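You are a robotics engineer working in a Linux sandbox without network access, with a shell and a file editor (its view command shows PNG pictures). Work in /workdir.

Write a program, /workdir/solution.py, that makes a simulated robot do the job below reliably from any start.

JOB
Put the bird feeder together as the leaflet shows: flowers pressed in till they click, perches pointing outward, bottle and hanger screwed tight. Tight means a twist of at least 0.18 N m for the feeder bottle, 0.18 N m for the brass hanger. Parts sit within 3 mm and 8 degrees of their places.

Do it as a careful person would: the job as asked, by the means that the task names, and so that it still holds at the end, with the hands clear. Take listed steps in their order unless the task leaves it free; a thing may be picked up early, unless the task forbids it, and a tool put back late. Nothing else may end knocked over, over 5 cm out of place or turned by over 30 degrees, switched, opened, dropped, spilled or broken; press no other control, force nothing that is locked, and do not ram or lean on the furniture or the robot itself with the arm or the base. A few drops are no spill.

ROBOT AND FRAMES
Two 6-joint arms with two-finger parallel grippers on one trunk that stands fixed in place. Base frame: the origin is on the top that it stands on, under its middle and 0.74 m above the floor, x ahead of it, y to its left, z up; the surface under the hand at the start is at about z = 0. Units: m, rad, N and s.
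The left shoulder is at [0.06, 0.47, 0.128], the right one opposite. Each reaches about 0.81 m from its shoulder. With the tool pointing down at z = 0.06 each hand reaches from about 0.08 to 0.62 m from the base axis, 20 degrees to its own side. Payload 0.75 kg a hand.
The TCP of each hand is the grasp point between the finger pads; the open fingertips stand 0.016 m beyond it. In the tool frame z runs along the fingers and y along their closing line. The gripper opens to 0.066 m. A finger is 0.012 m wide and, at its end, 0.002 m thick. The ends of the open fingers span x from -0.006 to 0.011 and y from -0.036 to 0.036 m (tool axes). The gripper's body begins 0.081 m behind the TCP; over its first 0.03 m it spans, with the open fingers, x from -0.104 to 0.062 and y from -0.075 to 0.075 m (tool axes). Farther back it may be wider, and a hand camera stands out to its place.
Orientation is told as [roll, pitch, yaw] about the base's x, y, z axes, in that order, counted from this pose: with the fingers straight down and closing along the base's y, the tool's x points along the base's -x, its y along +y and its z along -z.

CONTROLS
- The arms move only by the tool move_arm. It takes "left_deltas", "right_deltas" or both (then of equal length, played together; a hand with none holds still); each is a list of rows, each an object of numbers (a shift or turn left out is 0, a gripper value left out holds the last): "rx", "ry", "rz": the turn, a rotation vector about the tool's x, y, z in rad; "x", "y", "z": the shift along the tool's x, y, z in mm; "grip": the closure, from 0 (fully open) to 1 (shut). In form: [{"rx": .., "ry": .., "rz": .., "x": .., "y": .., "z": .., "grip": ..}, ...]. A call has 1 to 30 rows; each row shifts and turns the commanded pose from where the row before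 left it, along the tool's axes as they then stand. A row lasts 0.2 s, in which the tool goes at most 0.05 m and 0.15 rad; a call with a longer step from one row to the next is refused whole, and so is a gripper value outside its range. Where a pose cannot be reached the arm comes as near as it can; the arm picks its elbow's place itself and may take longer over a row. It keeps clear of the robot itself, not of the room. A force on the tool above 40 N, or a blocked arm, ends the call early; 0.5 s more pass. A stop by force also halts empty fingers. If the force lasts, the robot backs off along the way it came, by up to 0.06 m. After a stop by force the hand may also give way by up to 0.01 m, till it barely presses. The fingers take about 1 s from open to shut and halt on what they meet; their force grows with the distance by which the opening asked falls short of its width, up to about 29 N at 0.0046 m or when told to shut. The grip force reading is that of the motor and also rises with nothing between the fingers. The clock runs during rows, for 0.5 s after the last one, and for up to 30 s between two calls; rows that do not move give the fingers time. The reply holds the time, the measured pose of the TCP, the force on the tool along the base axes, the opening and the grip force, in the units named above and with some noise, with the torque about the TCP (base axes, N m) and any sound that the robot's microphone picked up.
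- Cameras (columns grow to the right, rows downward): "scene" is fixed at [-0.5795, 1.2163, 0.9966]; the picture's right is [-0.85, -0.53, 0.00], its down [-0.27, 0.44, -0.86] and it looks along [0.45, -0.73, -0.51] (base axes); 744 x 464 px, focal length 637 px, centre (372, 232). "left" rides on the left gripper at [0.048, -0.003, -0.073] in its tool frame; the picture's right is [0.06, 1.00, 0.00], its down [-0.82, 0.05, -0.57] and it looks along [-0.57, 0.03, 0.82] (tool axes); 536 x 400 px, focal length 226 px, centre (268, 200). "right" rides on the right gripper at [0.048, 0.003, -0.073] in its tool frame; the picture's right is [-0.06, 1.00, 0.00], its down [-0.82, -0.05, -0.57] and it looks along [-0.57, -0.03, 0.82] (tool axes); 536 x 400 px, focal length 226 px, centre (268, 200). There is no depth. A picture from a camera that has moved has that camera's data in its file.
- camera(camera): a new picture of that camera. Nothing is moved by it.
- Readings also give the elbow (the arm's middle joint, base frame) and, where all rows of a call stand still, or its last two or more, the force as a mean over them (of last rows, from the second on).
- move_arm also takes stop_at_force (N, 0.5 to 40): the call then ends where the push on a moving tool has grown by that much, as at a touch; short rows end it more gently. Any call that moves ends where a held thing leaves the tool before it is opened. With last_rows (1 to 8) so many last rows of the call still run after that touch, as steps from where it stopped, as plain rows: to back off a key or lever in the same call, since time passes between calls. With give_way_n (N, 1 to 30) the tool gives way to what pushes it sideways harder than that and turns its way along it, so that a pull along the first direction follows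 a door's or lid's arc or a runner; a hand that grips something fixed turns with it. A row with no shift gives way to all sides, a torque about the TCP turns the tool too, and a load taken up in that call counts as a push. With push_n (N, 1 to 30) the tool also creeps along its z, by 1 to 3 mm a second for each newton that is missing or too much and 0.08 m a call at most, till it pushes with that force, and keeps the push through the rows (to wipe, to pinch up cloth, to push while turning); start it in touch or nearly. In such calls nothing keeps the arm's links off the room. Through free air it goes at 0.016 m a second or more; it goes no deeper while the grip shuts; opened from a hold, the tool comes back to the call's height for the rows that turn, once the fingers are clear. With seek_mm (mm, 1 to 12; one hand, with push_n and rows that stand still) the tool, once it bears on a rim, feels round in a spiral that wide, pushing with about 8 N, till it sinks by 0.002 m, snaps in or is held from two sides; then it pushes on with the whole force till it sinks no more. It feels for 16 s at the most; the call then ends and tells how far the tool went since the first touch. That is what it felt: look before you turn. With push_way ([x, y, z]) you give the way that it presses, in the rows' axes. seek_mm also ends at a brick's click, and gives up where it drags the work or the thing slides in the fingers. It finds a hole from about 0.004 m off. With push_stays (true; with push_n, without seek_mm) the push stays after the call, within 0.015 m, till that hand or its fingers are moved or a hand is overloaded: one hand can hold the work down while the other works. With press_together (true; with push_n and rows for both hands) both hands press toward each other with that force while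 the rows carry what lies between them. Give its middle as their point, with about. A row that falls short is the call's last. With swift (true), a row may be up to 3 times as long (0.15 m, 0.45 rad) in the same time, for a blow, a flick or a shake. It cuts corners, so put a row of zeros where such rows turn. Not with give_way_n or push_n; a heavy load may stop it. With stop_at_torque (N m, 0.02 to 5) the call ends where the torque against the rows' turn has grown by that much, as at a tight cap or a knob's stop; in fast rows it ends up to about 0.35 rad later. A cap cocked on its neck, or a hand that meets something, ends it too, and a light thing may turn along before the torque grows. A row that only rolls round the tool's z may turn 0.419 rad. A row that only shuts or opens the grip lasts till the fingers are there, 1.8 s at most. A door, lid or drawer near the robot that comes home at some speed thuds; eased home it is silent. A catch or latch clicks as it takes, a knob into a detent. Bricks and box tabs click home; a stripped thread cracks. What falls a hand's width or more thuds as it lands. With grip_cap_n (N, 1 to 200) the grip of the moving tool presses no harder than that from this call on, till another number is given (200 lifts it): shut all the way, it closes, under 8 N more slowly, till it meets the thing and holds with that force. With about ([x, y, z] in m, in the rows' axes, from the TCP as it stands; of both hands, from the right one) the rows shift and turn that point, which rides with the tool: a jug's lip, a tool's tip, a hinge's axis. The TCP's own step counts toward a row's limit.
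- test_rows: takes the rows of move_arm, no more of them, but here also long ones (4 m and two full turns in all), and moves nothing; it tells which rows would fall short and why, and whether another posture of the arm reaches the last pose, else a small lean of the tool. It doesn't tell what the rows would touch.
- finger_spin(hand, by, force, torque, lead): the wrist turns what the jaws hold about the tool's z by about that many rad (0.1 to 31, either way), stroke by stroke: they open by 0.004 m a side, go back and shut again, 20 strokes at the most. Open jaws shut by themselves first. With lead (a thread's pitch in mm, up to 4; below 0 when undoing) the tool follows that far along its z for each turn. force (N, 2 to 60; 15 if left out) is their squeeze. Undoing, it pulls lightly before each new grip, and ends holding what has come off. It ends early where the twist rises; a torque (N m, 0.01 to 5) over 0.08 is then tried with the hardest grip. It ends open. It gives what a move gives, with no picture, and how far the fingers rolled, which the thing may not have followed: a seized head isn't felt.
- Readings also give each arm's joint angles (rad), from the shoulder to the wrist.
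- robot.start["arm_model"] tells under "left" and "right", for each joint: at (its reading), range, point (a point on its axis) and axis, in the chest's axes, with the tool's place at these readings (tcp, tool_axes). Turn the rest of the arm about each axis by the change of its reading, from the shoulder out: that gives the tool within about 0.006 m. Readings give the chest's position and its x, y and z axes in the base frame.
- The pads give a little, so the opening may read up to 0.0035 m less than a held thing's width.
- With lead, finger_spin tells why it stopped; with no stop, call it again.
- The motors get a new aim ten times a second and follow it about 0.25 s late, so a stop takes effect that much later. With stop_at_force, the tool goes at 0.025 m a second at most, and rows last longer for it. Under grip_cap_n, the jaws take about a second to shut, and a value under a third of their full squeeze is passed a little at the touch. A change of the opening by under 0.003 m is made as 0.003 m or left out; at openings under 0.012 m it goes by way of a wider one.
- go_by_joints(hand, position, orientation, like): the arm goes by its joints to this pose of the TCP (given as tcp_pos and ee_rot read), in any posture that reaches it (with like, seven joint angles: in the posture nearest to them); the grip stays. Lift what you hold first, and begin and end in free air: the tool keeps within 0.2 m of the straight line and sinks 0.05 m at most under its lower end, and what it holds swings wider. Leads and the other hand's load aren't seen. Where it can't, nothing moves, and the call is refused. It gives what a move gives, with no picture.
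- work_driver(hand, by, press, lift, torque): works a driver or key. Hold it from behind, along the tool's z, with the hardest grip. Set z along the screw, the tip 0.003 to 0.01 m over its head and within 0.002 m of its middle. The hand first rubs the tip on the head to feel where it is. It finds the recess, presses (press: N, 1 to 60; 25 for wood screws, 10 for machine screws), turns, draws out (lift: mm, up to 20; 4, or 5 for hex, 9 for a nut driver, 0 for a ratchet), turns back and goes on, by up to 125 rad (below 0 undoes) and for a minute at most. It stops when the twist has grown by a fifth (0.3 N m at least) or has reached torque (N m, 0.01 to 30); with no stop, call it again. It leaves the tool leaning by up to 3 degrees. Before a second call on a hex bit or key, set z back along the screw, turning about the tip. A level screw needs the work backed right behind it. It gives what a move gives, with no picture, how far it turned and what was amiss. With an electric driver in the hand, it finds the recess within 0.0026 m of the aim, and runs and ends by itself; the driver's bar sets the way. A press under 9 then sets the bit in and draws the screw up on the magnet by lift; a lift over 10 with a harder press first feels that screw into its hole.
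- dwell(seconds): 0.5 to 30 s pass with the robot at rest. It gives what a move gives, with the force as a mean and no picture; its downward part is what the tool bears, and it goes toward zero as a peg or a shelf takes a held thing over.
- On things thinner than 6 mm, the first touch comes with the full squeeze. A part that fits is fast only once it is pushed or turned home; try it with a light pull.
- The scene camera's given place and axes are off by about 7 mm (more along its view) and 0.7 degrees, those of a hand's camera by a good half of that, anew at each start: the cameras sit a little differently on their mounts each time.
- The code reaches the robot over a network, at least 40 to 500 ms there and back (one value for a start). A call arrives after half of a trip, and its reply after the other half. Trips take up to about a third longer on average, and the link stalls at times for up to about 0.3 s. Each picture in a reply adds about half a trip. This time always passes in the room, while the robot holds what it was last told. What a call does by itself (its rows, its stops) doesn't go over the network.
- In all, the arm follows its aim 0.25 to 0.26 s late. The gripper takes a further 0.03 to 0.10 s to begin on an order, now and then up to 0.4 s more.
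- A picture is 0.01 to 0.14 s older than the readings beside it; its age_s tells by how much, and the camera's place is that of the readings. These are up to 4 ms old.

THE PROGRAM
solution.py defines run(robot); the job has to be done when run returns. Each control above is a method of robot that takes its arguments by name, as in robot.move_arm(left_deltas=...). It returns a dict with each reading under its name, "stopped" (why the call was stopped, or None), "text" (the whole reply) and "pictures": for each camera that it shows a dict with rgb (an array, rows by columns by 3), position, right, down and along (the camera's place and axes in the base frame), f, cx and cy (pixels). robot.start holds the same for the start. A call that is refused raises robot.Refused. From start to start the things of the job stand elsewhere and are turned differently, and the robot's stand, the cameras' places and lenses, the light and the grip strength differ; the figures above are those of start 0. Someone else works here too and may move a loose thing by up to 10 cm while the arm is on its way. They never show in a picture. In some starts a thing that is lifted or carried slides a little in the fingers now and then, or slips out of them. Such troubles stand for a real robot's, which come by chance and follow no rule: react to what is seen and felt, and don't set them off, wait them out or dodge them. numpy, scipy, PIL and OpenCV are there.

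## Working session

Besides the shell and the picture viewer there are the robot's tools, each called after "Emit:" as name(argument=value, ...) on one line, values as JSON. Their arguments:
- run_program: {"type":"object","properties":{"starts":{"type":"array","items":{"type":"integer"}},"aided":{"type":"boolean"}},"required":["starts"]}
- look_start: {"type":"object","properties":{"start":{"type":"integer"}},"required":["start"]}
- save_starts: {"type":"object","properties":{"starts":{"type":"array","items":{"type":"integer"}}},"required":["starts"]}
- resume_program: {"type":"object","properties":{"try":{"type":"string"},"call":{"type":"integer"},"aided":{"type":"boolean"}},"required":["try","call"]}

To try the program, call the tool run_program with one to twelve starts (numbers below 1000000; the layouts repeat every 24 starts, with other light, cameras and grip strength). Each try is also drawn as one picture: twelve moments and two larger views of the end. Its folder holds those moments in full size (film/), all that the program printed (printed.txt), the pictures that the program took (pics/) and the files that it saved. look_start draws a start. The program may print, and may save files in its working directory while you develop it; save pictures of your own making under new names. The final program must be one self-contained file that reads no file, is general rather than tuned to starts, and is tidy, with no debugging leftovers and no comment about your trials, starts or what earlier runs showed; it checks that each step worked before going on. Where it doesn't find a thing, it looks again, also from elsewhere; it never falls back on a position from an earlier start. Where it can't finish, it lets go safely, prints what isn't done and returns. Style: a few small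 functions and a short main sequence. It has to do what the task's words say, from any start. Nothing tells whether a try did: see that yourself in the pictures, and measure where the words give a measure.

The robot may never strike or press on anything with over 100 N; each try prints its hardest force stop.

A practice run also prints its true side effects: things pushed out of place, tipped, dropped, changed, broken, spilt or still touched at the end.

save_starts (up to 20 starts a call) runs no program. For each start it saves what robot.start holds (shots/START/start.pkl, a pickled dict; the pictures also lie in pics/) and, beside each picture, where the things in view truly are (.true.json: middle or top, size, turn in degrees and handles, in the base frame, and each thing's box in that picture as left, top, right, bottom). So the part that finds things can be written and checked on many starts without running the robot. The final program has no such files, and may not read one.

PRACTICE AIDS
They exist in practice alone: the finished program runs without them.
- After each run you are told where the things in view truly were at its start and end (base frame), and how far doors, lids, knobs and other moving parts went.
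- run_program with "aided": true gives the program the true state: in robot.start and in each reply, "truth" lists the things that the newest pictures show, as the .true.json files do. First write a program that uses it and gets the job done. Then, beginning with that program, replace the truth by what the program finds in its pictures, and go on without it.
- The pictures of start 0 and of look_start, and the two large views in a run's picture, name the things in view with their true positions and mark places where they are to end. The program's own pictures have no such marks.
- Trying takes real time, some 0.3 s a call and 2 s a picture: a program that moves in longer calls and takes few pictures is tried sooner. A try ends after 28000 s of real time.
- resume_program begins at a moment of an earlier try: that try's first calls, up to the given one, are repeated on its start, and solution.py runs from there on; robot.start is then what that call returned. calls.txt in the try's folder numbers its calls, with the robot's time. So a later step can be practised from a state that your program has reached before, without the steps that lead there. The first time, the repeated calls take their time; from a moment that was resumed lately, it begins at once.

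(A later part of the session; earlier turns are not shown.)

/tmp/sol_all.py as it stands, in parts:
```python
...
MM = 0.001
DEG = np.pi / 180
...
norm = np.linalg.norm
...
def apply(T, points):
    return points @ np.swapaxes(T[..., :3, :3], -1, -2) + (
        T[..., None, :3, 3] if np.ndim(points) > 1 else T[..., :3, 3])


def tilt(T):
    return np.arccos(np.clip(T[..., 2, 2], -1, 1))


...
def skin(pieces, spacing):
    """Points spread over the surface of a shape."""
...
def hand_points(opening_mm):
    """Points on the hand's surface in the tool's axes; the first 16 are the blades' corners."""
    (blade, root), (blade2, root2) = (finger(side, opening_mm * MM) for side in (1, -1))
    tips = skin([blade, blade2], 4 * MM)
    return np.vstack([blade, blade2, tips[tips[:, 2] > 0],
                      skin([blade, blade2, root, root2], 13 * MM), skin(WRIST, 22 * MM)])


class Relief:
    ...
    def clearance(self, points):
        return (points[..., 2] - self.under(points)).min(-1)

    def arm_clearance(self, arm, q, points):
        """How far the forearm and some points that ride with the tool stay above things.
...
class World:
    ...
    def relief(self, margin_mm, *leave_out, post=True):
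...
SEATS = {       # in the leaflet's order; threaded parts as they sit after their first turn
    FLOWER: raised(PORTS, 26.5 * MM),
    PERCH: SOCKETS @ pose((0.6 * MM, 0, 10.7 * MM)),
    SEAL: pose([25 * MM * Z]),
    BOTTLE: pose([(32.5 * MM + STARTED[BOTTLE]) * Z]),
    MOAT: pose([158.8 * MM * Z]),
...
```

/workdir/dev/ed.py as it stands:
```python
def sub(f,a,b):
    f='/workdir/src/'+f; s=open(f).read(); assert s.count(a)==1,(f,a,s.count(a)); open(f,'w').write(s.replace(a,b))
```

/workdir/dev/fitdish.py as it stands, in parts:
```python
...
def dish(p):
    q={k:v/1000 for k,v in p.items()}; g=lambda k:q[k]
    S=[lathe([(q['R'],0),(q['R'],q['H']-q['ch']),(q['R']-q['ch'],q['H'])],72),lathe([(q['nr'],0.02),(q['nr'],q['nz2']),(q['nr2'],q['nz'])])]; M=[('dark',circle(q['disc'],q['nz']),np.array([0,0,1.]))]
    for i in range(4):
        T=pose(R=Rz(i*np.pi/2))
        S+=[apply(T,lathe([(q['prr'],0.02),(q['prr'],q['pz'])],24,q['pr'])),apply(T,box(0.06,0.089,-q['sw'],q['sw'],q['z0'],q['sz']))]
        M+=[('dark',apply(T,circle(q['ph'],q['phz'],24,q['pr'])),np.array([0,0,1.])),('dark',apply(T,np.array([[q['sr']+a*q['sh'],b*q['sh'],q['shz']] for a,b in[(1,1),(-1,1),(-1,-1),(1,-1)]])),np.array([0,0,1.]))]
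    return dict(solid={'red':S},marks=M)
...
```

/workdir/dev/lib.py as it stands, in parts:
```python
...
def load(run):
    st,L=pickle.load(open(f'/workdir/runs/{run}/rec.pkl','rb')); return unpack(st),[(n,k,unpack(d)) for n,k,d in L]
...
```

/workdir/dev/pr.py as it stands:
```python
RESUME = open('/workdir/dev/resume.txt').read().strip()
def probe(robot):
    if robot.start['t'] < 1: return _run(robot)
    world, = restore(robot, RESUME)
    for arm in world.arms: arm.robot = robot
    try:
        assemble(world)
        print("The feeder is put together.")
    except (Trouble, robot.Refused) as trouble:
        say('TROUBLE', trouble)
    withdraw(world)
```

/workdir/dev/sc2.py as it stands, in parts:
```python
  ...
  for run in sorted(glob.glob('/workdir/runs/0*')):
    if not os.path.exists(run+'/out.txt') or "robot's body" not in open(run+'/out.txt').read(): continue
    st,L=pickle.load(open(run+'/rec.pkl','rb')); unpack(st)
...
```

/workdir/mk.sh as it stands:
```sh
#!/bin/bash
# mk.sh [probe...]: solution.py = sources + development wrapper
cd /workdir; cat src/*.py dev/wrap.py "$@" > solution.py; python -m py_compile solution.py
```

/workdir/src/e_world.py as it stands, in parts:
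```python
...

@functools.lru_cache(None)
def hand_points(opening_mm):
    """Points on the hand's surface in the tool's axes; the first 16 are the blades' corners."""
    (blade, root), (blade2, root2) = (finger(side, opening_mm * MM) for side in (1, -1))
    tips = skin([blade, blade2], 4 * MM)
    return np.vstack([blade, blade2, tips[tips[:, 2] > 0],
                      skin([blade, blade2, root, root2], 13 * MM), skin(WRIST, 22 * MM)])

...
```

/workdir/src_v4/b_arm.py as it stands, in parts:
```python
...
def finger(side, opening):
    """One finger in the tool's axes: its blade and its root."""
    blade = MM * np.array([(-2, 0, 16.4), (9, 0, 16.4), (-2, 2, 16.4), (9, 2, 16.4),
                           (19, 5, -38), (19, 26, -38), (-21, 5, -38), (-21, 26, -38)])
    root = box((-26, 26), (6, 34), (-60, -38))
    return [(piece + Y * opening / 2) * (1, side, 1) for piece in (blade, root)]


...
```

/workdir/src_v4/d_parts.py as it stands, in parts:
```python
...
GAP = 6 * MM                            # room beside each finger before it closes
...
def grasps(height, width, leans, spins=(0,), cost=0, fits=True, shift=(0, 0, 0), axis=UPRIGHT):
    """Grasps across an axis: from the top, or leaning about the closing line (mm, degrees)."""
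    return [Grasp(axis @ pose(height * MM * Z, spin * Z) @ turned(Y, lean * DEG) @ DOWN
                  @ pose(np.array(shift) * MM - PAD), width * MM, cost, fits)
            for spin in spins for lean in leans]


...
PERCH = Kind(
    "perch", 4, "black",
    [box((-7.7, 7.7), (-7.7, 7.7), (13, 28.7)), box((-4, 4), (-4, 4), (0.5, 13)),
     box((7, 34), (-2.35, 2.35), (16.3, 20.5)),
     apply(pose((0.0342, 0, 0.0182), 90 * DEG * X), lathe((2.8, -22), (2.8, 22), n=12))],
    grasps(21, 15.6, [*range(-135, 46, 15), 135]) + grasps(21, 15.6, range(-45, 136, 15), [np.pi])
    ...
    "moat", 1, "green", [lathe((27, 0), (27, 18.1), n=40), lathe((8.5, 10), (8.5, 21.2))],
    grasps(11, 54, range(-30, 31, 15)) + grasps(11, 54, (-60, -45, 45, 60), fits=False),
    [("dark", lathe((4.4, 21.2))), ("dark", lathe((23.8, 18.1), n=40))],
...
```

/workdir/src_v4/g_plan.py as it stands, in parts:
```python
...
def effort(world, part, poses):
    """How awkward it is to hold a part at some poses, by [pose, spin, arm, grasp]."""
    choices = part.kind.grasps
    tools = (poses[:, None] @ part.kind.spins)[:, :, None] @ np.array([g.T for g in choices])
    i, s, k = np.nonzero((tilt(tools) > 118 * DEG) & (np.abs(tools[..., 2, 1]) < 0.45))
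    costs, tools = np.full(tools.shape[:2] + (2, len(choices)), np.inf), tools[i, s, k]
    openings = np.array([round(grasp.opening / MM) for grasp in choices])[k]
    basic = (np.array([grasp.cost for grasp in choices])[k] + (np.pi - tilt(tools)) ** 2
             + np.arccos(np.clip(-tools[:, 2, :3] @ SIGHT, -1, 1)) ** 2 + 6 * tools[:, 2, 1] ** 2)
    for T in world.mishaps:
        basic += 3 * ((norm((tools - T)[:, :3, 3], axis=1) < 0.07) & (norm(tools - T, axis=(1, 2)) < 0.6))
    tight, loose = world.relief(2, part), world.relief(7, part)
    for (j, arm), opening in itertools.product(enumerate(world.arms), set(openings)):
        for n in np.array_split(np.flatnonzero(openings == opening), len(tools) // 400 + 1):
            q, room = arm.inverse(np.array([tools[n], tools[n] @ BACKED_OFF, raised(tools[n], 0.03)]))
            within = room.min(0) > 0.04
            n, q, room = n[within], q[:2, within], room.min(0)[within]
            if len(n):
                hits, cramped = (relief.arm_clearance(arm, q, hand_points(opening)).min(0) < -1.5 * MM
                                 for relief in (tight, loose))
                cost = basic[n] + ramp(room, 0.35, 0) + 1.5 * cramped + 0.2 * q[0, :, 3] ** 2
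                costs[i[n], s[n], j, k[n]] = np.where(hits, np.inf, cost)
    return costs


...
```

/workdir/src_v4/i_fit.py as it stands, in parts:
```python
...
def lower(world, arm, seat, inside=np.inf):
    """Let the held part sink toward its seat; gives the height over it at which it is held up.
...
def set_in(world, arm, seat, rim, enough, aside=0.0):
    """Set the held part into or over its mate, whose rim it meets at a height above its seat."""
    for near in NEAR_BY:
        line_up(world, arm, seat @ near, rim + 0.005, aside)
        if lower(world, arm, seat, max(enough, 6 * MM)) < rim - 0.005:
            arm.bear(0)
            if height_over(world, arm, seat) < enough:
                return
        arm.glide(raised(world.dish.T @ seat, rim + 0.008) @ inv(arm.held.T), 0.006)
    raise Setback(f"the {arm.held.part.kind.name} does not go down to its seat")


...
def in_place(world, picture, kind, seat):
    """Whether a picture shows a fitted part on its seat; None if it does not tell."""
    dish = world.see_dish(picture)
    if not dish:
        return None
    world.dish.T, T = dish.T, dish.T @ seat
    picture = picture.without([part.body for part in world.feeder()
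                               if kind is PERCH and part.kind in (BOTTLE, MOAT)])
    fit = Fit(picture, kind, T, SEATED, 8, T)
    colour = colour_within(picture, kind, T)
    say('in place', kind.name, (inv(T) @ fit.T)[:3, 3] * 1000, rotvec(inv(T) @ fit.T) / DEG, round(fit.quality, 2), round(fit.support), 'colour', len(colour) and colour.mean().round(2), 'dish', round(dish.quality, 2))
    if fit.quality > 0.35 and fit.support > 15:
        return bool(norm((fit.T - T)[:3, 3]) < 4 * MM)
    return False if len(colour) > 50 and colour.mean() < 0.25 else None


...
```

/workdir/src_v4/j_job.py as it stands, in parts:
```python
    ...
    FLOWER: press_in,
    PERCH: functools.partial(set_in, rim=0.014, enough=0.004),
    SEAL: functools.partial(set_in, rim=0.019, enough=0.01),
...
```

View /workdir/v.png

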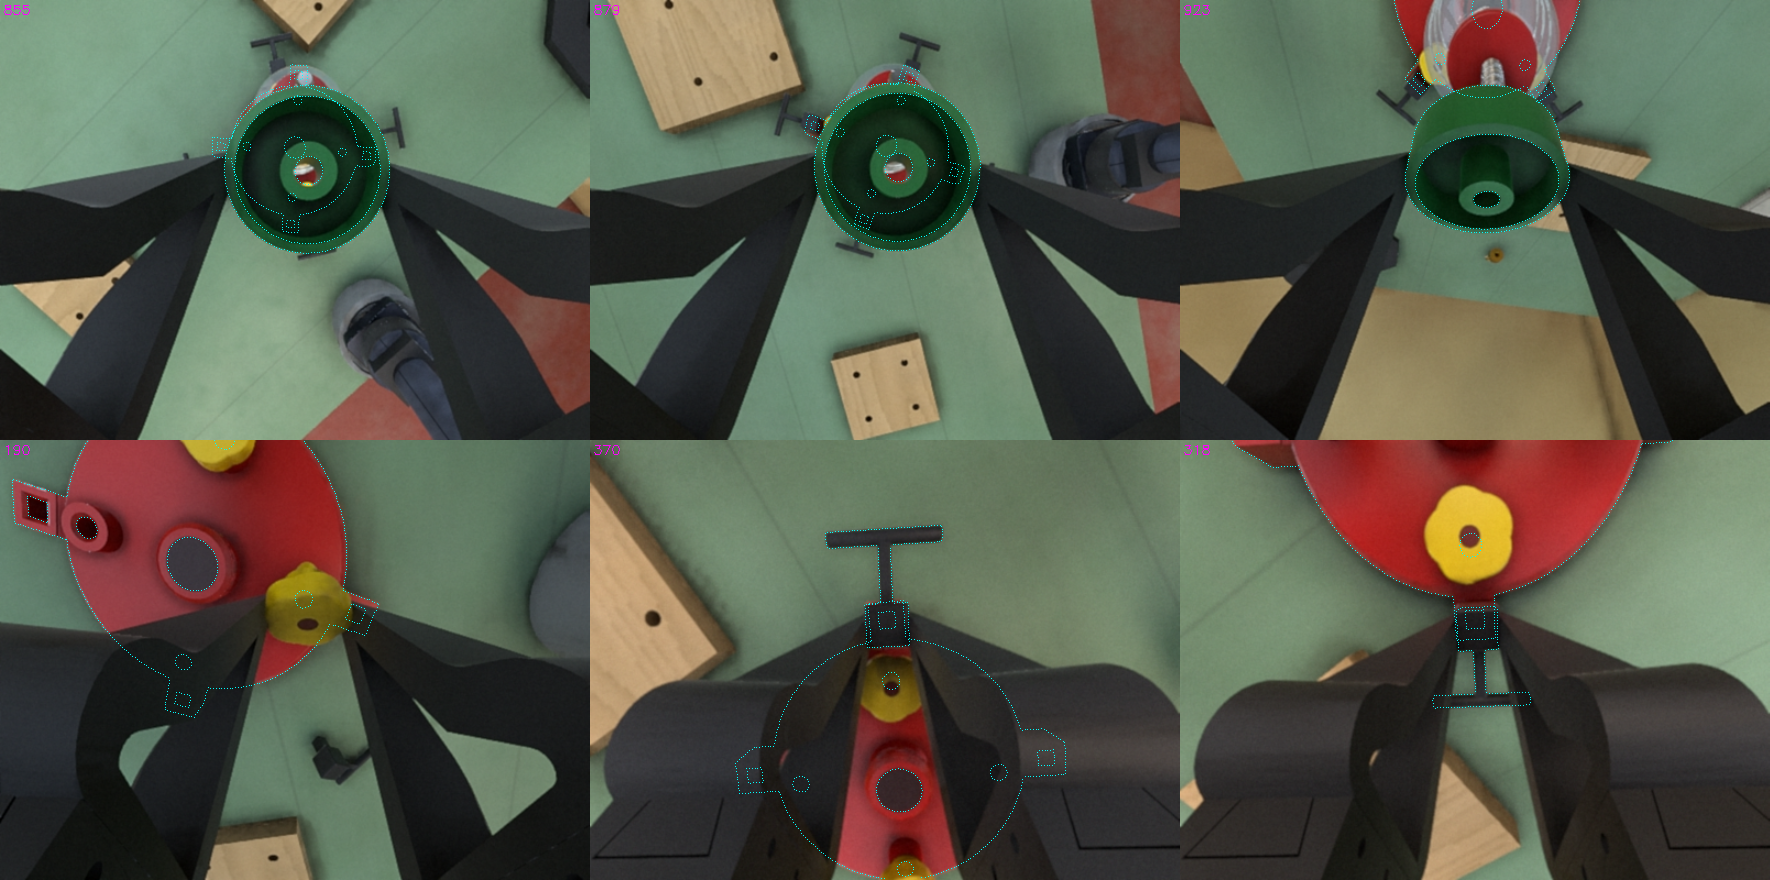

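```bash
cd /workdir && cat > /tmp/e2.py <<'EOF'
import sys; sys.path.insert(0,'/workdir/dev')
from ed import sub
sub('g_plan.py','''    openings = np.array([round(grasp.opening / MM) for grasp in choices])[k]
''','''    widths = np.array([round(grasp.width / MM) for grasp in choices])[k]
''')
sub('g_plan.py','''    for (j, arm), opening in itertools.product(enumerate(world.arms), set(openings)):
        for n in np.array_split(np.flatnonzero(openings == opening), len(tools) // 400 + 1):
''','''    for (j, arm), width in itertools.product(enumerate(world.arms), set(widths)):
        shut = hand_points(width)
        hand = np.vstack([hand_points(min(width + 2 * GAP / MM, 66)), shut[shut[:, 2] > -0.04]])
        for n in np.array_split(np.flatnonzero(widths == width), len(tools) // 400 + 1):
''')
sub('g_plan.py','''                hits, cramped = (relief.arm_clearance(arm, q, hand_points(opening)).min(0) < -1.5 * MM''','''                hits, cramped = (relief.arm_clearance(arm, q, hand).min(0) < -1.5 * MM''')
sub('d_parts.py','''    grasps(11, 54, range(-30, 31, 15)) + grasps(11, 54, (-60, -45, 45, 60), fits=False),''','''    grasps(11, 54, range(-30, 16, 15)) + grasps(11, 54, (-60, -45, 30, 45, 60), fits=False),''')
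EOF
python /tmp/e2.py; ./mk.sh dev/pr.py; cd dev; cat > t18.py <<'EOF'
from t13 import *
_,(w,)=ck('025_start46/ck_perch2.pkl'); p=[p for p in w.loose if p.kind is PERCH][0]
goals=w.dish.T@SEATS[PERCH]; c=effort(w,p,goals)
w.loose=[p]
for k,g in enumerate(PERCH.grasps):
    if not g.fits or tilt(g.T)<118*DEG: continue
    # depth of overlap of the shut hand with flowers, by lifting
    lift=[]
    for margin in (0,2,7):
        R=w.relief(margin,p); pts=apply(goals[1]@g.T,hand_points(16)); lift.append(-R.clearance(pts)*1000)
    print(k,'back',(-g.T[:3,2]).round(2),'x',g.T[:3,0].round(2),'cost',g.cost,'lift',np.round(lift,1),c[:,0,:,k].min(1).round(1))
print(len(hand_points(16)),(hand_points(16)[:,2]>-.04).sum())
EOF
python t18.py
```

```text
5 back [-0.87 -0.    0.5 ] x [-0.5   0.   -0.87] cost 0 lift [17.1 17.1 22.4] [inf inf inf inf]
6 back [-0.71 -0.    0.71] x [-0.71  0.   -0.71] cost 0 lift [15.1 15.1 19.1] [inf inf inf inf]
7 back [-0.5  -0.    0.87] x [-0.87  0.   -0.5 ] cost 0 lift [14.5 14.5 14.5] [inf inf 2.9 2.8]
8 back [-0.26 -0.    0.97] x [-0.97  0.   -0.26] cost 0 lift [13.5 13.5 13.5] [inf inf 0.7 1. ]
9 back [-0. -0.  1.] x [-1.  0. -0.] cost 0 lift [12.1 12.1 12.1] [inf inf 0.2 0.3]
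10 back [ 0.26 -0.    0.97] x [-0.97  0.    0.26] cost 0 lift [13.2 13.2 13.2] [inf inf 0.7 0.1]
11 back [ 0.5  -0.    0.87] x [-0.87  0.    0.5 ] cost 0 lift [14. 14. 14.] [inf inf inf 0.4]
12 back [ 0.71 -0.    0.71] x [-0.71  0.    0.71] cost 0 lift [14.4 14.4 14.4] [inf inf inf 1.1]
14 back [ 0.71 -0.    0.71] x [ 0.71 -0.   -0.71] cost 0 lift [15.1 15.1 15.1] [inf inf inf 2.6]
15 back [ 0.5  -0.    0.87] x [ 0.87 -0.   -0.5 ] cost 0 lift [14.5 14.5 14.5] [inf inf inf 1.4]
16 back [ 0.26 -0.    0.97] x [ 0.97 -0.   -0.26] cost 0 lift [13.5 13.5 13.5] [inf inf 1.1 0.7]
17 back [ 0. -0.  1.] x [ 1. -0. -0.] cost 0 lift [12.1 12.1 12.1] [inf inf 1.7 1.7]
18 back [-0.26  0.    0.97] x [ 0.97 -0.    0.26] cost 0 lift [13.3 13.3 13.4] [inf inf 1.6 1.6]
19 back [-0.5   0.    0.87] x [ 0.87 -0.    0.5 ] cost 0 lift [14.  14.  17.7] [inf inf inf inf]
20 back [-0.71  0.    0.71] x [ 0.71 -0.    0.71] cost 0 lift [19.1 19.1 20.7] [inf inf inf inf]
21 back [-0.87  0.    0.5 ] x [ 0.5  -0.    0.87] cost 0 lift [55.9 55.9 55.9] [inf inf inf inf]
27 back [-0.5  -0.    0.87] x [-0.87  0.   -0.5 ] cost 2 lift [11.  11.  12.2] [inf inf 4.9 4.8]
28 back [-0. -0.  1.] x [-1.  0. -0.] cost 2 lift [8.6 8.6 8.6] [inf inf 2.2 2.3]
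29 back [ 0.5  -0.    0.87] x [-0.87  0.    0.5 ] cost 2 lift [10.5 10.5 10.5] [inf inf inf 2.4]
30 back [ 0.5  -0.    0.87] x [ 0.87 -0.   -0.5 ] cost 2 lift [11. 11. 11.] [inf inf inf 3.4]
31 back [ 0. -0.  1.] x [ 1. -0. -0.] cost 2 lift [8.6 8.6 8.6] [inf inf 2.2 2.2]
32 back [-0.5   0.    0.87] x [ 0.87 -0.    0.5 ] cost 2 lift [10.5 10.5 14.2] [inf inf inf inf]
33 back [-0.   -0.82  0.57] x [-0.   -0.57 -0.82] cost 2 lift [ 7.4  7.4 19.5] [inf inf inf inf]
34 back [-0.   -0.71  0.71] x [-0.   -0.71 -0.71] cost 2 lift [ 6.9  6.9 19. ] [inf inf inf inf]
35 back [0.   0.71 0.71] x [-0.   -0.71  0.71] cost 2 lift [ 6.2  6.2 18.3] [inf inf inf inf]
36 back [0.   0.82 0.57] x [-0.   -0.57  0.82] cost 2 lift [ 6.6  6.6 18.7] [inf inf inf inf]
37 back [0.   0.82 0.57] x [ 0.    0.57 -0.82] cost 2 lift [ 7.4  7.4 19.5] [inf inf inf inf]
38 back [0.   0.71 0.71] x [ 0.    0.71 -0.71] cost 2 lift [ 6.9  6.9 19. ] [inf inf inf inf]
39 back [-0.   -0.71  0.71] x [0.   0.71 0.71] cost 2 lift [ 6.2  6.2 18.3] [inf inf inf inf]
40 back [-0.   -0.82  0.57] x [0.   0.57 0.82] cost 2 lift [ 6.6  6.6 18.7] [inf inf inf inf]
470 182
```

```bash
cd /workdir && grep -H "SETBACK\|TROUBLE" runs/01[89]*/out.txt runs/02*/out.txt | cut -c6-140 | sed 's/\/out.txt//' | awk -F: '{print $1, $2}' | head -100
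```

```text
018_start1 #209 SETBACK the flower was not gripped as meant
018_start1 #229 SETBACK the flower was not gripped as meant
018_start1 #302 SETBACK the flower was not gripped as meant
018_start1 #329 SETBACK the flower was not gripped as meant
018_start1 #350 SETBACK the dish was not gripped as meant
018_start1 #373 SETBACK the dish was not gripped as meant
018_start1 #402 SETBACK the dish was not gripped as meant
018_start1 #402 TROUBLE there were too many setbacks
018_start2 #354 SETBACK the dish is not where it was
018_start2 #376 SETBACK the dish is not where it was
018_start2 #406 SETBACK the dish is not where it was
018_start2 #433 SETBACK the dish is not where it was
018_start2 #455 SETBACK the dish is not where it was
018_start2 #477 SETBACK the dish is not where it was
018_start2 #504 SETBACK the dish is not where it was
018_start2 #504 TROUBLE there were too many setbacks
018_start4 #140 SETBACK the flower was not gripped as meant
018_start4 #156 SETBACK the flower was not gripped as meant
018_start4 #175 SETBACK the flower was not gripped as meant
018_start4 #195 SETBACK the flower was not gripped as meant
018_start4 #214 SETBACK the flower was not gripped as meant
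018_start4 #249 SETBACK the flower was not gripped as meant
018_start4 #263 SETBACK the flower was not gripped as meant
018_start4 #263 TROUBLE there were too many setbacks
020_start28 #283 SETBACK the perch is not where it was
020_start28 #289 SETBACK there is no way to move the perch
020_start28 #299 SETBACK there is no way to move the perch
020_start28 #303 SETBACK there is no way to move the perch
020_start28 #309 SETBACK there is no way to move the perch
020_start28 #317 SETBACK there is no way to move the perch
020_start28 #321 SETBACK there is no way to move the perch
020_start28 #321 TROUBLE there were too many setbacks
020_start31 #213 SETBACK the flower did not stay in its place
020_start31 #582 SETBACK the dish is not where it was
020_start31 #611 SETBACK the dish is not where it was
020_start31 #641 SETBACK the dish is not where it was
020_start31 #694 SETBACK the dish is not where it was
020_start31 #728 SETBACK the dish is not where it was
020_start34 #150 SETBACK the flower did not stay in its place
020_start34 #228 SETBACK the flower did not stay in its place
020_start34 #258 SETBACK there is no way to move the flower
020_start34 #263 SETBACK there is no way to move the flower
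020_start34 #267 SETBACK there is no way to move the flower
020_start34 #272 SETBACK there is no way to move the flower
020_start34 #278 SETBACK there is no way to move the flower
020_start34 #284 SETBACK there is no way to move the flower
020_start34 #284 TROUBLE there were too many setbacks
023_start38 #388 SETBACK the perch does not go down to its seat
023_start38 #621 SETBACK the left arm is blocked on its way
023_start38 #802 SETBACK the hanger could not be got into the right grip
023_start38 #925 SETBACK the hanger could not be got into the right grip
023_start40 #165 SETBACK the flower is not where it was
023_start40 #346 SETBACK the flower has turned in the fingers
023_start40 #392 SETBACK the flower has turned in the fingers
023_start40 #594 SETBACK the perch does not go down to its seat
023_start40 #684 SETBACK the perch does not go down to its seat
023_start40 #784 SETBACK the perch does not go down to its seat
023_start40 #867 SETBACK the perch does not go down to its seat
023_start40 #1125 SETBACK the bottle was not gripped as meant
023_start40 #1314 SETBACK the moat does not go down to its seat
023_start40 #1442 TROUBLE no moat is to be found
023_start41 #659 SETBACK the dish is not where it was
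023_start41 #787 TROUBLE no moat is to be found
024_start44 #291 TROUBLE no flower is to be found
024_start52 #226 SETBACK the perch is not where it was
024_start52 #585 SETBACK the right arm is blocked on its way
024_start52 #619 SETBACK the hanger was not gripped as meant
024_start52 #631 SETBACK the hanger was not gripped as meant
024_start52 #646 SETBACK the right arm is blocked on its way
024_start52 #660 SETBACK the hanger was not gripped as meant
024_start52 #675 SETBACK the right arm is blocked on its way
024_start52 #688 SETBACK the hanger was not gripped as meant
024_start52 #703 SETBACK the right arm is blocked on its way
024_start52 #703 TROUBLE there were too many setbacks
024_start65 #86 SETBACK the dish slipped out of the fingers
024_start65 #351 SETBACK the dish is not where it was
024_start65 #393 SETBACK the dish is not where it was
025_start46 #394 SETBACK the perch does not go down to its seat
025_start46 #516 SETBACK the perch does not go down to its seat
025_start46 #658 SETBACK the perch does not go down to its seat
025_start68 #190 SETBACK the flower could not be lined up
025_start68 #442 SETBACK the perch does not go down to its seat
025_start68 #646 SETBACK the perch does not go down to its seat
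025_start68 #855 SETBACK the dish is not where it was
025_start68 #879 SETBACK the dish is not where it was
025_start68 #899 SETBACK the dish is not where it was
```

```bash
cd /workdir && grep -n "hand_points" src/*.py && cat > /tmp/e3.py <<'EOF'
import sys; sys.path.insert(0,'/workdir/dev')
from ed import sub
sub('b_arm.py','''(19, 5, -38), (19, 26, -38), (-21, 5, -38), (-21, 26, -38)])''','''(-21, 5, -38), (19, 5, -38), (-21, 26, -38), (19, 26, -38)])''')
sub('e_world.py','''@functools.lru_cache(None)
def hand_points(opening_mm):
    """Points on the hand's surface in the tool's axes; the first 16 are the blades' corners."""
    (blade, root), (blade2, root2) = (finger(side, opening_mm * MM) for side in (1, -1))
    tips = skin([blade, blade2], 4 * MM)
    return np.vstack([blade, blade2, tips[tips[:, 2] > 0],
''','''def blade_edges(opening_mm):
    blades = [finger(side, opening_mm * MM)[0] for side in (1, -1)]
    return np.reshape([np.linspace(blade[:4], blade[4:], 14) for blade in blades], (-1, 3))


@functools.lru_cache(None)
def hand_points(opening_mm):
    """Points on the hand's surface in the tool's axes."""
    (blade, root), (blade2, root2) = (finger(side, opening_mm * MM) for side in (1, -1))
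    tips = skin([blade, blade2], 4 * MM)
    return np.vstack([blade_edges(opening_mm), tips[tips[:, 2] > 0.008],
''')
sub('g_plan.py','''        shut = hand_points(width)
        hand = np.vstack([hand_points(min(width + 2 * GAP / MM, 66)), shut[shut[:, 2] > -0.04]])
''','''        hand = np.vstack([hand_points(min(width + 2 * GAP / MM, 66)), blade_edges(width)])
''')
sub('j_job.py','''rim=0.014, enough=0.004),''','''rim=0.014, enough=0.0065),''')
sub('i_fit.py','''        if lower(world, arm, seat, max(enough, 6 * MM)) < rim - 0.005:''','''        if lower(world, arm, seat, enough) < rim - 0.005:''')
sub('i_fit.py','''        return bool(norm((fit.T - T)[:3, 3]) < 4 * MM)''','''        return bool(norm(np.maximum((fit.T - T)[:3, 3], (-1, -1, 0))) < 4 * MM)''')
EOF
python /tmp/e3.py; ./mk.sh dev/pr.py; cd dev; sed -i 's/goals\[1\]@g.T/goals[3]@g.T/' t18.py; python t18.py; cat > t19.py <<'EOF'
import pickle,glob,numpy as np
for f in sorted(glob.glob('/workdir/runs/0[12]*/rec.pkl')):
    st,L=pickle.load(open(f,'rb'))
    if not st.get('truth') or st['t']>1: continue
    last={}; 
    for i,(n,k,d) in enumerate([('s',{},st)]+L):
        if not isinstance(d,dict) or not d.get('truth') or n not in('s','camera'): continue
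        for t in d['truth']:
            if t['name'] in('feeder dish','perch holder','flower holder','feeder bottle','white seal','green ant moat','brass hanger'):
                c=np.array(t['centre']); p=last.get(t['name'])
                if p is not None and np.linalg.norm(c-p[1])>.02 and abs(c[2]-p[1][2])<.003 and c[2]<.03: print(f[14:26],t['name'],p[0],i,p[1],c)
                last[t['name']]=(i,c)
EOF
python t19.py
```

```text
src/e_world.py:19:def hand_points(opening_mm):
src/f_look.py:8:    points = hand_points(round(arm.opening / MM))
src/f_look.py:66:    free[free] = world.relief(20).arm_clearance(arm, q[free], hand_points(66)) > headroom
src/g_plan.py:21:        shut = hand_points(width)
src/g_plan.py:22:        hand = np.vstack([hand_points(min(width + 2 * GAP / MM, 66)), shut[shut[:, 2] > -0.04]])
5 back [-0.87 -0.    0.5 ] x [-0.5   0.   -0.87] cost 0 lift [18.7 20.1 22.9] [inf inf inf inf]
6 back [-0.71 -0.    0.71] x [-0.71  0.   -0.71] cost 0 lift [12.7 15.1 19.9] [inf inf inf inf]
7 back [-0.5  -0.    0.87] x [-0.87  0.   -0.5 ] cost 0 lift [ 4.   7.2 16.9] [inf inf inf inf]
8 back [-0.26 -0.    0.97] x [-0.97  0.   -0.26] cost 0 lift [-1.3 -1.3 10.3] [inf inf 2.2 2.5]
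9 back [-0. -0.  1.] x [-1.  0. -0.] cost 0 lift [-2.7 -2.7 -2.2] [inf inf 0.2 0.3]
10 back [ 0.26 -0.    0.97] x [-0.97  0.    0.26] cost 0 lift [-1.5 -1.5 -1.5] [inf inf 0.7 0.1]
11 back [ 0.5  -0.    0.87] x [-0.87  0.    0.5 ] cost 0 lift [-0.8 -0.8 -0.8] [inf inf inf 0.4]
12 back [ 0.71 -0.    0.71] x [-0.71  0.    0.71] cost 0 lift [-0.4 -0.4 -0.4] [inf inf inf 1.1]
14 back [ 0.71 -0.    0.71] x [ 0.71 -0.   -0.71] cost 0 lift [0.3 0.3 0.3] [inf inf inf 2.6]
15 back [ 0.5  -0.    0.87] x [ 0.87 -0.   -0.5 ] cost 0 lift [-0.3 -0.3 -0.3] [inf inf inf 1.4]
16 back [ 0.26 -0.    0.97] x [ 0.97 -0.   -0.26] cost 0 lift [-1.3 -1.3 -1.3] [inf inf 1.1 0.7]
17 back [ 0. -0.  1.] x [ 1. -0. -0.] cost 0 lift [-2.7 -2.7  3.3] [inf inf 1.7 1.7]
18 back [-0.26  0.    0.97] x [ 0.97 -0.    0.26] cost 0 lift [-0.3  3.4 14.4] [inf inf inf inf]
19 back [-0.5   0.    0.87] x [ 0.87 -0.    0.5 ] cost 0 lift [ 8.8 11.7 17.5] [inf inf inf inf]
20 back [-0.71  0.    0.71] x [ 0.71 -0.    0.71] cost 0 lift [16.8 19.1 20.7] [inf inf inf inf]
21 back [-0.87  0.    0.5 ] x [ 0.5  -0.    0.87] cost 0 lift [55.9 55.9 55.9] [inf inf inf inf]
27 back [-0.5  -0.    0.87] x [-0.87  0.   -0.5 ] cost 2 lift [ 0.5  3.7 13.4] [inf inf inf inf]
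28 back [-0. -0.  1.] x [-1.  0. -0.] cost 2 lift [-6.2 -6.2 -5.7] [inf inf 2.2 2.3]
29 back [ 0.5  -0.    0.87] x [-0.87  0.    0.5 ] cost 2 lift [-4.3 -4.3 -4.3] [inf inf inf 2.4]
30 back [ 0.5  -0.    0.87] x [ 0.87 -0.   -0.5 ] cost 2 lift [-3.8 -3.8 -3.8] [inf inf inf 3.4]
31 back [ 0. -0.  1.] x [ 1. -0. -0.] cost 2 lift [-6.2 -6.2 -0.2] [inf inf 2.2 2.2]
32 back [-0.5   0.    0.87] x [ 0.87 -0.    0.5 ] cost 2 lift [ 5.3  8.2 14. ] [inf inf inf inf]
33 back [-0.   -0.82  0.57] x [-0.   -0.57 -0.82] cost 2 lift [-6.9 -0.3 19.5] [inf inf inf inf]
34 back [-0.   -0.71  0.71] x [-0.   -0.71 -0.71] cost 2 lift [-4.7 -0.7 19.1] [inf inf inf inf]
35 back [0.   0.71 0.71] x [-0.   -0.71  0.71] cost 2 lift [-3.4  0.1 18.4] [inf inf inf inf]
36 back [0.   0.82 0.57] x [-0.   -0.57  0.82] cost 2 lift [-7.7  0.6 18.7] [inf inf inf inf]
37 back [0.   0.82 0.57] x [ 0.    0.57 -0.82] cost 2 lift [-6.9 -0.3 19.5] [inf inf inf inf]
38 back [0.   0.71 0.71] x [ 0.    0.71 -0.71] cost 2 lift [-4.7 -0.7 19.1] [inf inf inf inf]
39 back [-0.   -0.71  0.71] x [0.   0.71 0.71] cost 2 lift [-3.4  0.1 18.4] [inf inf inf inf]
40 back [-0.   -0.82  0.57] x [0.   0.57 0.82] cost 2 lift [-7.7  0.6 18.7] [inf inf inf inf]
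510 222
018_start1/r feeder dish 315 332 [ 0.249 -0.025  0.022] [ 0.26  -0.046  0.022]
024_start65/ feeder dish 79 90 [0.354 0.014 0.022] [0.291 0.018 0.022]
```

```bash
cd /workdir/dev && (timeout 500 python plantest.py 0 4 5 > /tmp/a.txt 2>&1 &) ; timeout 500 python plantest.py 13 15 8; sleep 15; cat /tmp/a.txt
```

```text
== 13 [ 0.333 -0.093  0.025] [ 0.26 -0.04  0.  ] []
  dish [333. -93.] t0 right tilt 15 -> 15 2 [260. -40.   0.] t0 cpu 0.2
  flower [ 499. -163.] t0 right tilt 15 -> 15 3 [303. -65.  26.] t0 cpu 0.4
  flower [217. 139.] t0 left tilt 15 -> 15 0 [285.   3.  26.] t0 cpu 0.4
  flower [266. 195.] t180 left tilt 45 -> 50 None [261. 196.  13.] t85 cpu 5.2
  flower [250. 190.] t0 left tilt 15 -> 15 0 [285.   3.  26.] t0 cpu 0.4
  flower [117. 291.] t0 left tilt 15 -> 15 1 [217. -15.  26.] t0 cpu 0.3
  perch [ 154. -135.] t26 right tilt 26 -> 0 1 [190.   0.  11.] t0 cpu 0.1
  perch [ 164. -332.] t27 right tilt 18 -> 19 None [ 117. -255.    1.] t26 cpu 3.6
  perch [ 100. -245.] t26 right tilt 26 -> 0 1 [190.   0.  11.] t0 cpu 0.1
  perch [ 205. -470.] t26 right tilt 34 -> 34 None [ 235. -450.    1.] t26 cpu 3.5
  perch [ 235. -470.] t26 right tilt 41 -> 15 3 [330. -80.  11.] t0 cpu 0.1
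  perch [ 533. -293.] t26 right tilt 19 -> 19 None [ 500. -273.    1.] t26 cpu 3.4
  perch [ 490. -290.] t26 right tilt 26 -> 0 3 [330. -80.  11.] t0 cpu 0.1
  seal [374. 321.] t1 left tilt 1 -> 0 0 [260. -40.  25.] t0 cpu 0.1
  bottle [553. 191.] t89 left tilt 29 -> 60 None [ 430. -110.    0.] t0 cpu 3.5
  bottle [ 430. -110.] t0 right tilt 0 -> 0 0 [260. -40.  40.] t0 cpu 0.1
  moat [110.  74.] t1 right tilt 16 -> 15 0 [260. -40. 159.] t0 cpu 0.2
  hanger [ 408. -460.] t108 right tilt 43 -> 37 None [ 420. -461.    6.] t28 cpu 4.7
  hanger [ 415. -470.] t0 right tilt 0 -> 0 8 [260. -40. 184.] t0 cpu 0.1
== 15 [ 0.401 -0.003  0.024] [ 0.23 -0.01  0.  ] []
  dish [401.  -3.] t0 right tilt 15 -> 15 10 [230. -10.   0.] t0 cpu 0.2
  flower [446. 182.] t57 left tilt 17 -> 45 None [445. 145.   0.] t0 cpu 5.0
  flower [445. 145.] t0 left tilt 15 -> 15 1 [273.  15.  26.] t0 cpu 0.4
  flower [386. 132.] t0 left tilt 15 -> 15 1 [273.  15.  26.] t0 cpu 0.4
  flower [149. 189.] t0 left tilt 15 -> 15 2 [205.  33.  26.] t0 cpu 0.4
  flower [427. 278.] t0 left tilt 15 -> 15 1 [273.  15.  26.] t0 cpu 0.4
  perch [ 525. -140.] t27 right tilt 18 -> 19 None [ 480. -168.    1.] t26 cpu 3.5
  perch [ 490. -185.] t26 right tilt 26 -> 0 0 [270. -80.  11.] t0 cpu 0.1
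  perch [ 142. -147.] t26 right tilt 26 -> 0 3 [160. -50.  11.] t0 cpu 0.1
  perch [ 107. -246.] t26 right tilt 26 -> 0 3 [160. -50.  11.] t0 cpu 0.1
  perch [ 179. -298.] t26 right tilt 26 -> 0 0 [270. -80.  11.] t0 cpu 0.1
  seal [427. 215.] t2 left tilt 2 -> 0 0 [230. -10.  25.] t0 cpu 0.1
  bottle [452. 394.] t90 left tilt 30 -> 60 None [445. 400.   0.] t0 cpu 3.4
  bottle [445. 400.] t0 left tilt 0 -> 0 0 [230. -10.  40.] t0 cpu 0.1
  moat [516. 172.] t1 left tilt 14 -> 15 0 [230. -10. 159.] t0 cpu 0.1
  hanger [ 252. -441.] t108 right tilt 42 -> 44 None [ 255. -431.    6.] t28 cpu 3.7
  hanger [ 250. -440.] t0 right tilt 0 -> 0 1 [230. -10. 184.] t0 cpu 0.1Traceback (most recent call last):
  File "/workdir/dev/plantest.py", line 12, in <module>
    w,P=prepared(s); w.update(P); pickle.dump([(p.kind.name,p.T,p.support) for p in w.loose],open(f'/tmp/loose{s}.pkl','wb'))
        ~~~~~~~~^^^
  File "/workdir/dev/lib.py", line 69, in prepared
    w,P=pictures_of(f'008_start{s}',24); c,T,w.leaflet,w.holders=pickle.load(open(f'/tmp/cal{s}.pkl','rb')); w.dish=S.Part(S.DISH,T)
                                                                             ~~~~^^^^^^^^^^^^^^^^^^^^^^^^^
FileNotFoundError: [Errno 2] No such file or directory: '/tmp/cal8.pkl'
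```

```bash
cd /workdir; cat /tmp/a.txt; ./mk.sh dev/pr.py; grep -n "blade_edges\|enough=" src/*.py
```

```text
== 0 [ 0.389 -0.031  0.024] [ 0.23 -0.01  0.  ] ['flower', 'flower', 'perch']
  flower [215.  57.] t0 left tilt 15 -> 15 0 [115. 115.   0.] t0 cpu 1.1
  flower [249.  -0.] t1 left tilt 14 -> 15 0 [325. 130.   0.] t1 cpu 1.0
  perch [170. -99.] t26 right tilt 11 -> 11 9 [ 162. -160.    2.] t26 cpu 1.1
  dish [389. -31.] t0 right tilt 15 -> 15 10 [230. -10.   0.] t0 cpu 0.2
  flower [115. 115.] t0 left tilt 15 -> 15 2 [205.  33.  26.] t0 cpu 0.4
  flower [261. 150.] t0 left tilt 0 -> 0 2 [205.  33.  26.] t0 cpu 0.4
  flower [325. 130.] t1 left tilt 15 -> 15 1 [273.  15.  26.] t0 cpu 0.4
  flower [323. 303.] t0 left tilt 15 -> 15 2 [205.  33.  26.] t0 cpu 0.4
  perch [ 145. -170.] t26 right tilt 26 -> 0 3 [160. -50.  11.] t0 cpu 0.1
  perch [ 280. -468.] t26 right tilt 26 -> 0 0 [270. -80.  11.] t0 cpu 0.1
  perch [  69. -258.] t26 right tilt 26 -> 0 3 [160. -50.  11.] t0 cpu 0.1
  perch [ 494. -350.] t26 right tilt 26 -> 0 0 [270. -80.  11.] t0 cpu 0.1
  seal [376. 234.] t1 left tilt 1 -> 0 0 [230. -10.  25.] t0 cpu 0.2
  bottle [409. 362.] t89 left tilt 29 -> 60 None [415. 355.   0.] t0 cpu 3.6
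  bottle [415. 355.] t0 left tilt 0 -> 0 0 [230. -10.  40.] t0 cpu 0.1
  moat [400. 118.] t1 left tilt 14 -> 15 0 [230. -10. 159.] t0 cpu 0.2
  hanger [ 488. -236.] t107 right tilt 32 -> 47 None [ 495. -239.    6.] t28 cpu 4.8
  hanger [ 490. -230.] t0 right tilt 0 -> 0 1 [230. -10. 184.] t0 cpu 0.1
== 4 [ 0.311 -0.005  0.022] [ 0.23 -0.01  0.  ] []
  dish [311.  -5.] t0 right tilt 15 -> 15 8 [230. -10.   0.] t0 cpu 0.2
  flower [485. 156.] t1 left tilt 15 -> 15 2 [255.  33.  26.] t0 cpu 0.4
  flower [469. 245.] t0 left tilt 15 -> 15 2 [255.  33.  26.] t0 cpu 0.4
  flower [440. 192.] t180 left tilt 45 -> 50 None [439. 179.  13.] t85 cpu 5.4
  flower [445. 190.] t0 left tilt 15 -> 15 2 [255.  33.  26.] t0 cpu 0.4
  flower [539. 377.] t180 left tilt 45 -> 50 None [496. 381.  13.] t85 cpu 5.5
  flower [490. 370.] t0 left tilt 15 -> 15 2 [255.  33.  26.] t0 cpu 0.4
  perch [ 444. -410.] t26 right tilt 26 -> 0 1 [300. -50.  11.] t0 cpu 0.1
  perch [ 341. -332.] t90 right tilt 48 -> 51 None [ 323. -375.    1.] t26 cpu 3.7
  perch [ 340. -365.] t26 right tilt 26 -> 0 1 [300. -50.  11.] t0 cpu 0.1
  perch [ 273. -146.] t90 right tilt 20 -> 20 None [ 342. -133.    8.] t90 cpu 3.9
  perch [ 355. -140.] t90 right tilt 45 -> 45 1 [300. -50.  11.] t0 cpu 0.1
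  perch [ 140. -280.] t90 right tilt 20 -> 20 None [ 128. -312.    8.] t90 cpu 3.4
  perch [ 115. -305.] t90 right tilt 45 -> 45 1 [300. -50.  11.] t0 cpu 3.5
  seal [192. 244.] t1 left tilt 1 -> 0 0 [230. -10.  25.] t0 cpu 0.1
  bottle [261. 458.] t91 left tilt 34 -> 60 None [265. 460.   0.] t0 cpu 3.7
  bottle [265. 460.] t0 left tilt 0 -> 0 0 [230. -10.  39.] t0 cpu 0.1
  moat [ 88. 276.] t1 left tilt 14 -> 15 0 [230. -10. 159.] t0 cpu 0.1
  hanger [ 202. -447.] t108 right tilt 17 -> 17 None [ 209. -421.   17.] t108 cpu 5.0
  hanger [ 220. -440.] t108 right tilt 43 -> 37 None [ 310. -369.    6.] t28 cpu 5.1
  hanger [ 310. -380.] t0 right tilt 0 -> 0 2 [230. -10. 184.] t0 cpu 0.1
== 5 [0.458 0.106 0.023] [0.22 0.06 0.  ] ['flower']
  flower [273. 132.] t0 left tilt 15 -> 15 0 [325. 190.   0.] t0 cpu 1.1
  dish [458. 106.] t0 left tilt 15 -> 15 5 [220.  60.   0.] t0 cpu 0.2
  flower [527. 285.] t0 left tilt 15 -> 15 3 [245. 103.  26.] t0 cpu 0.4
  flower [325. 190.] t0 left tilt 15 -> 15 3 [245. 103.  26.] t0 cpu 0.4
  flower [187. 354.] t0 left tilt 15 -> 15 3 [245. 103.  26.] t0 cpu 0.4
  flower [111. 216.] t0 left tilt 15 -> 15 0 [177.  85.  26.] t0 cpu 0.4
  perch [461. -74.] t25 right tilt 25 -> 0 2 [290.  20.  11.] t0 cpu 0.1
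  perch [ 202. -316.] t26 right tilt 19 -> 19 None [ 188. -310.    1.] t26 cpu 3.4
  perch [ 205. -320.] t26 right tilt 26 -> 0 2 [290.  20.  11.] t0 cpu 0.1
  perch [ 205. -152.] t91 right tilt 40 -> 59 None [ 195. -292.    1.] t26 cpu 3.6
  perch [ 205. -275.] t26 right tilt 26 -> 0 2 [290.  20.  11.] t0 cpu 0.1
  perch [ 554. -239.] t26 right tilt 26 -> 0 2 [290.  20.  11.] t0 cpu 0.1
  seal [413. 331.] t1 left tilt 1 -> 0 0 [220.  60.  25.] t0 cpu 0.1
  bottle [465. 492.] t90 left tilt 30 -> 60 None [460. 490.   0.] t0 cpu 3.8
  bottle [460. 490.] t0 left tilt 0 -> 0 0 [220.  60.  40.] t0 cpu 0.1
  moat [224. 522.] t1 left tilt 16 -> 15 0 [220.  60. 159.] t0 cpu 0.1
  hanger [ 334. -382.] t109 right tilt 44 -> 37 None [100. 179.   6.] t28 cpu 4.8
  hanger [100. 190.] t0 left tilt 0 -> 0 0 [220.  60. 184.] t0 cpu 0.1
src/e_world.py:18:def blade_edges(opening_mm):
src/e_world.py:28:    return np.vstack([blade_edges(opening_mm), tips[tips[:, 2] > 0.008],
src/g_plan.py:21:        hand = np.vstack([hand_points(min(width + 2 * GAP / MM, 66)), blade_edges(width)])
src/j_job.py:13:    PERCH: functools.partial(set_in, rim=0.014, enough=0.0065),
src/j_job.py:14:    SEAL: functools.partial(set_in, rim=0.019, enough=0.01),
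src/j_job.py:16:    MOAT: functools.partial(set_in, rim=0.031, enough=0.008, aside=0.042),
```

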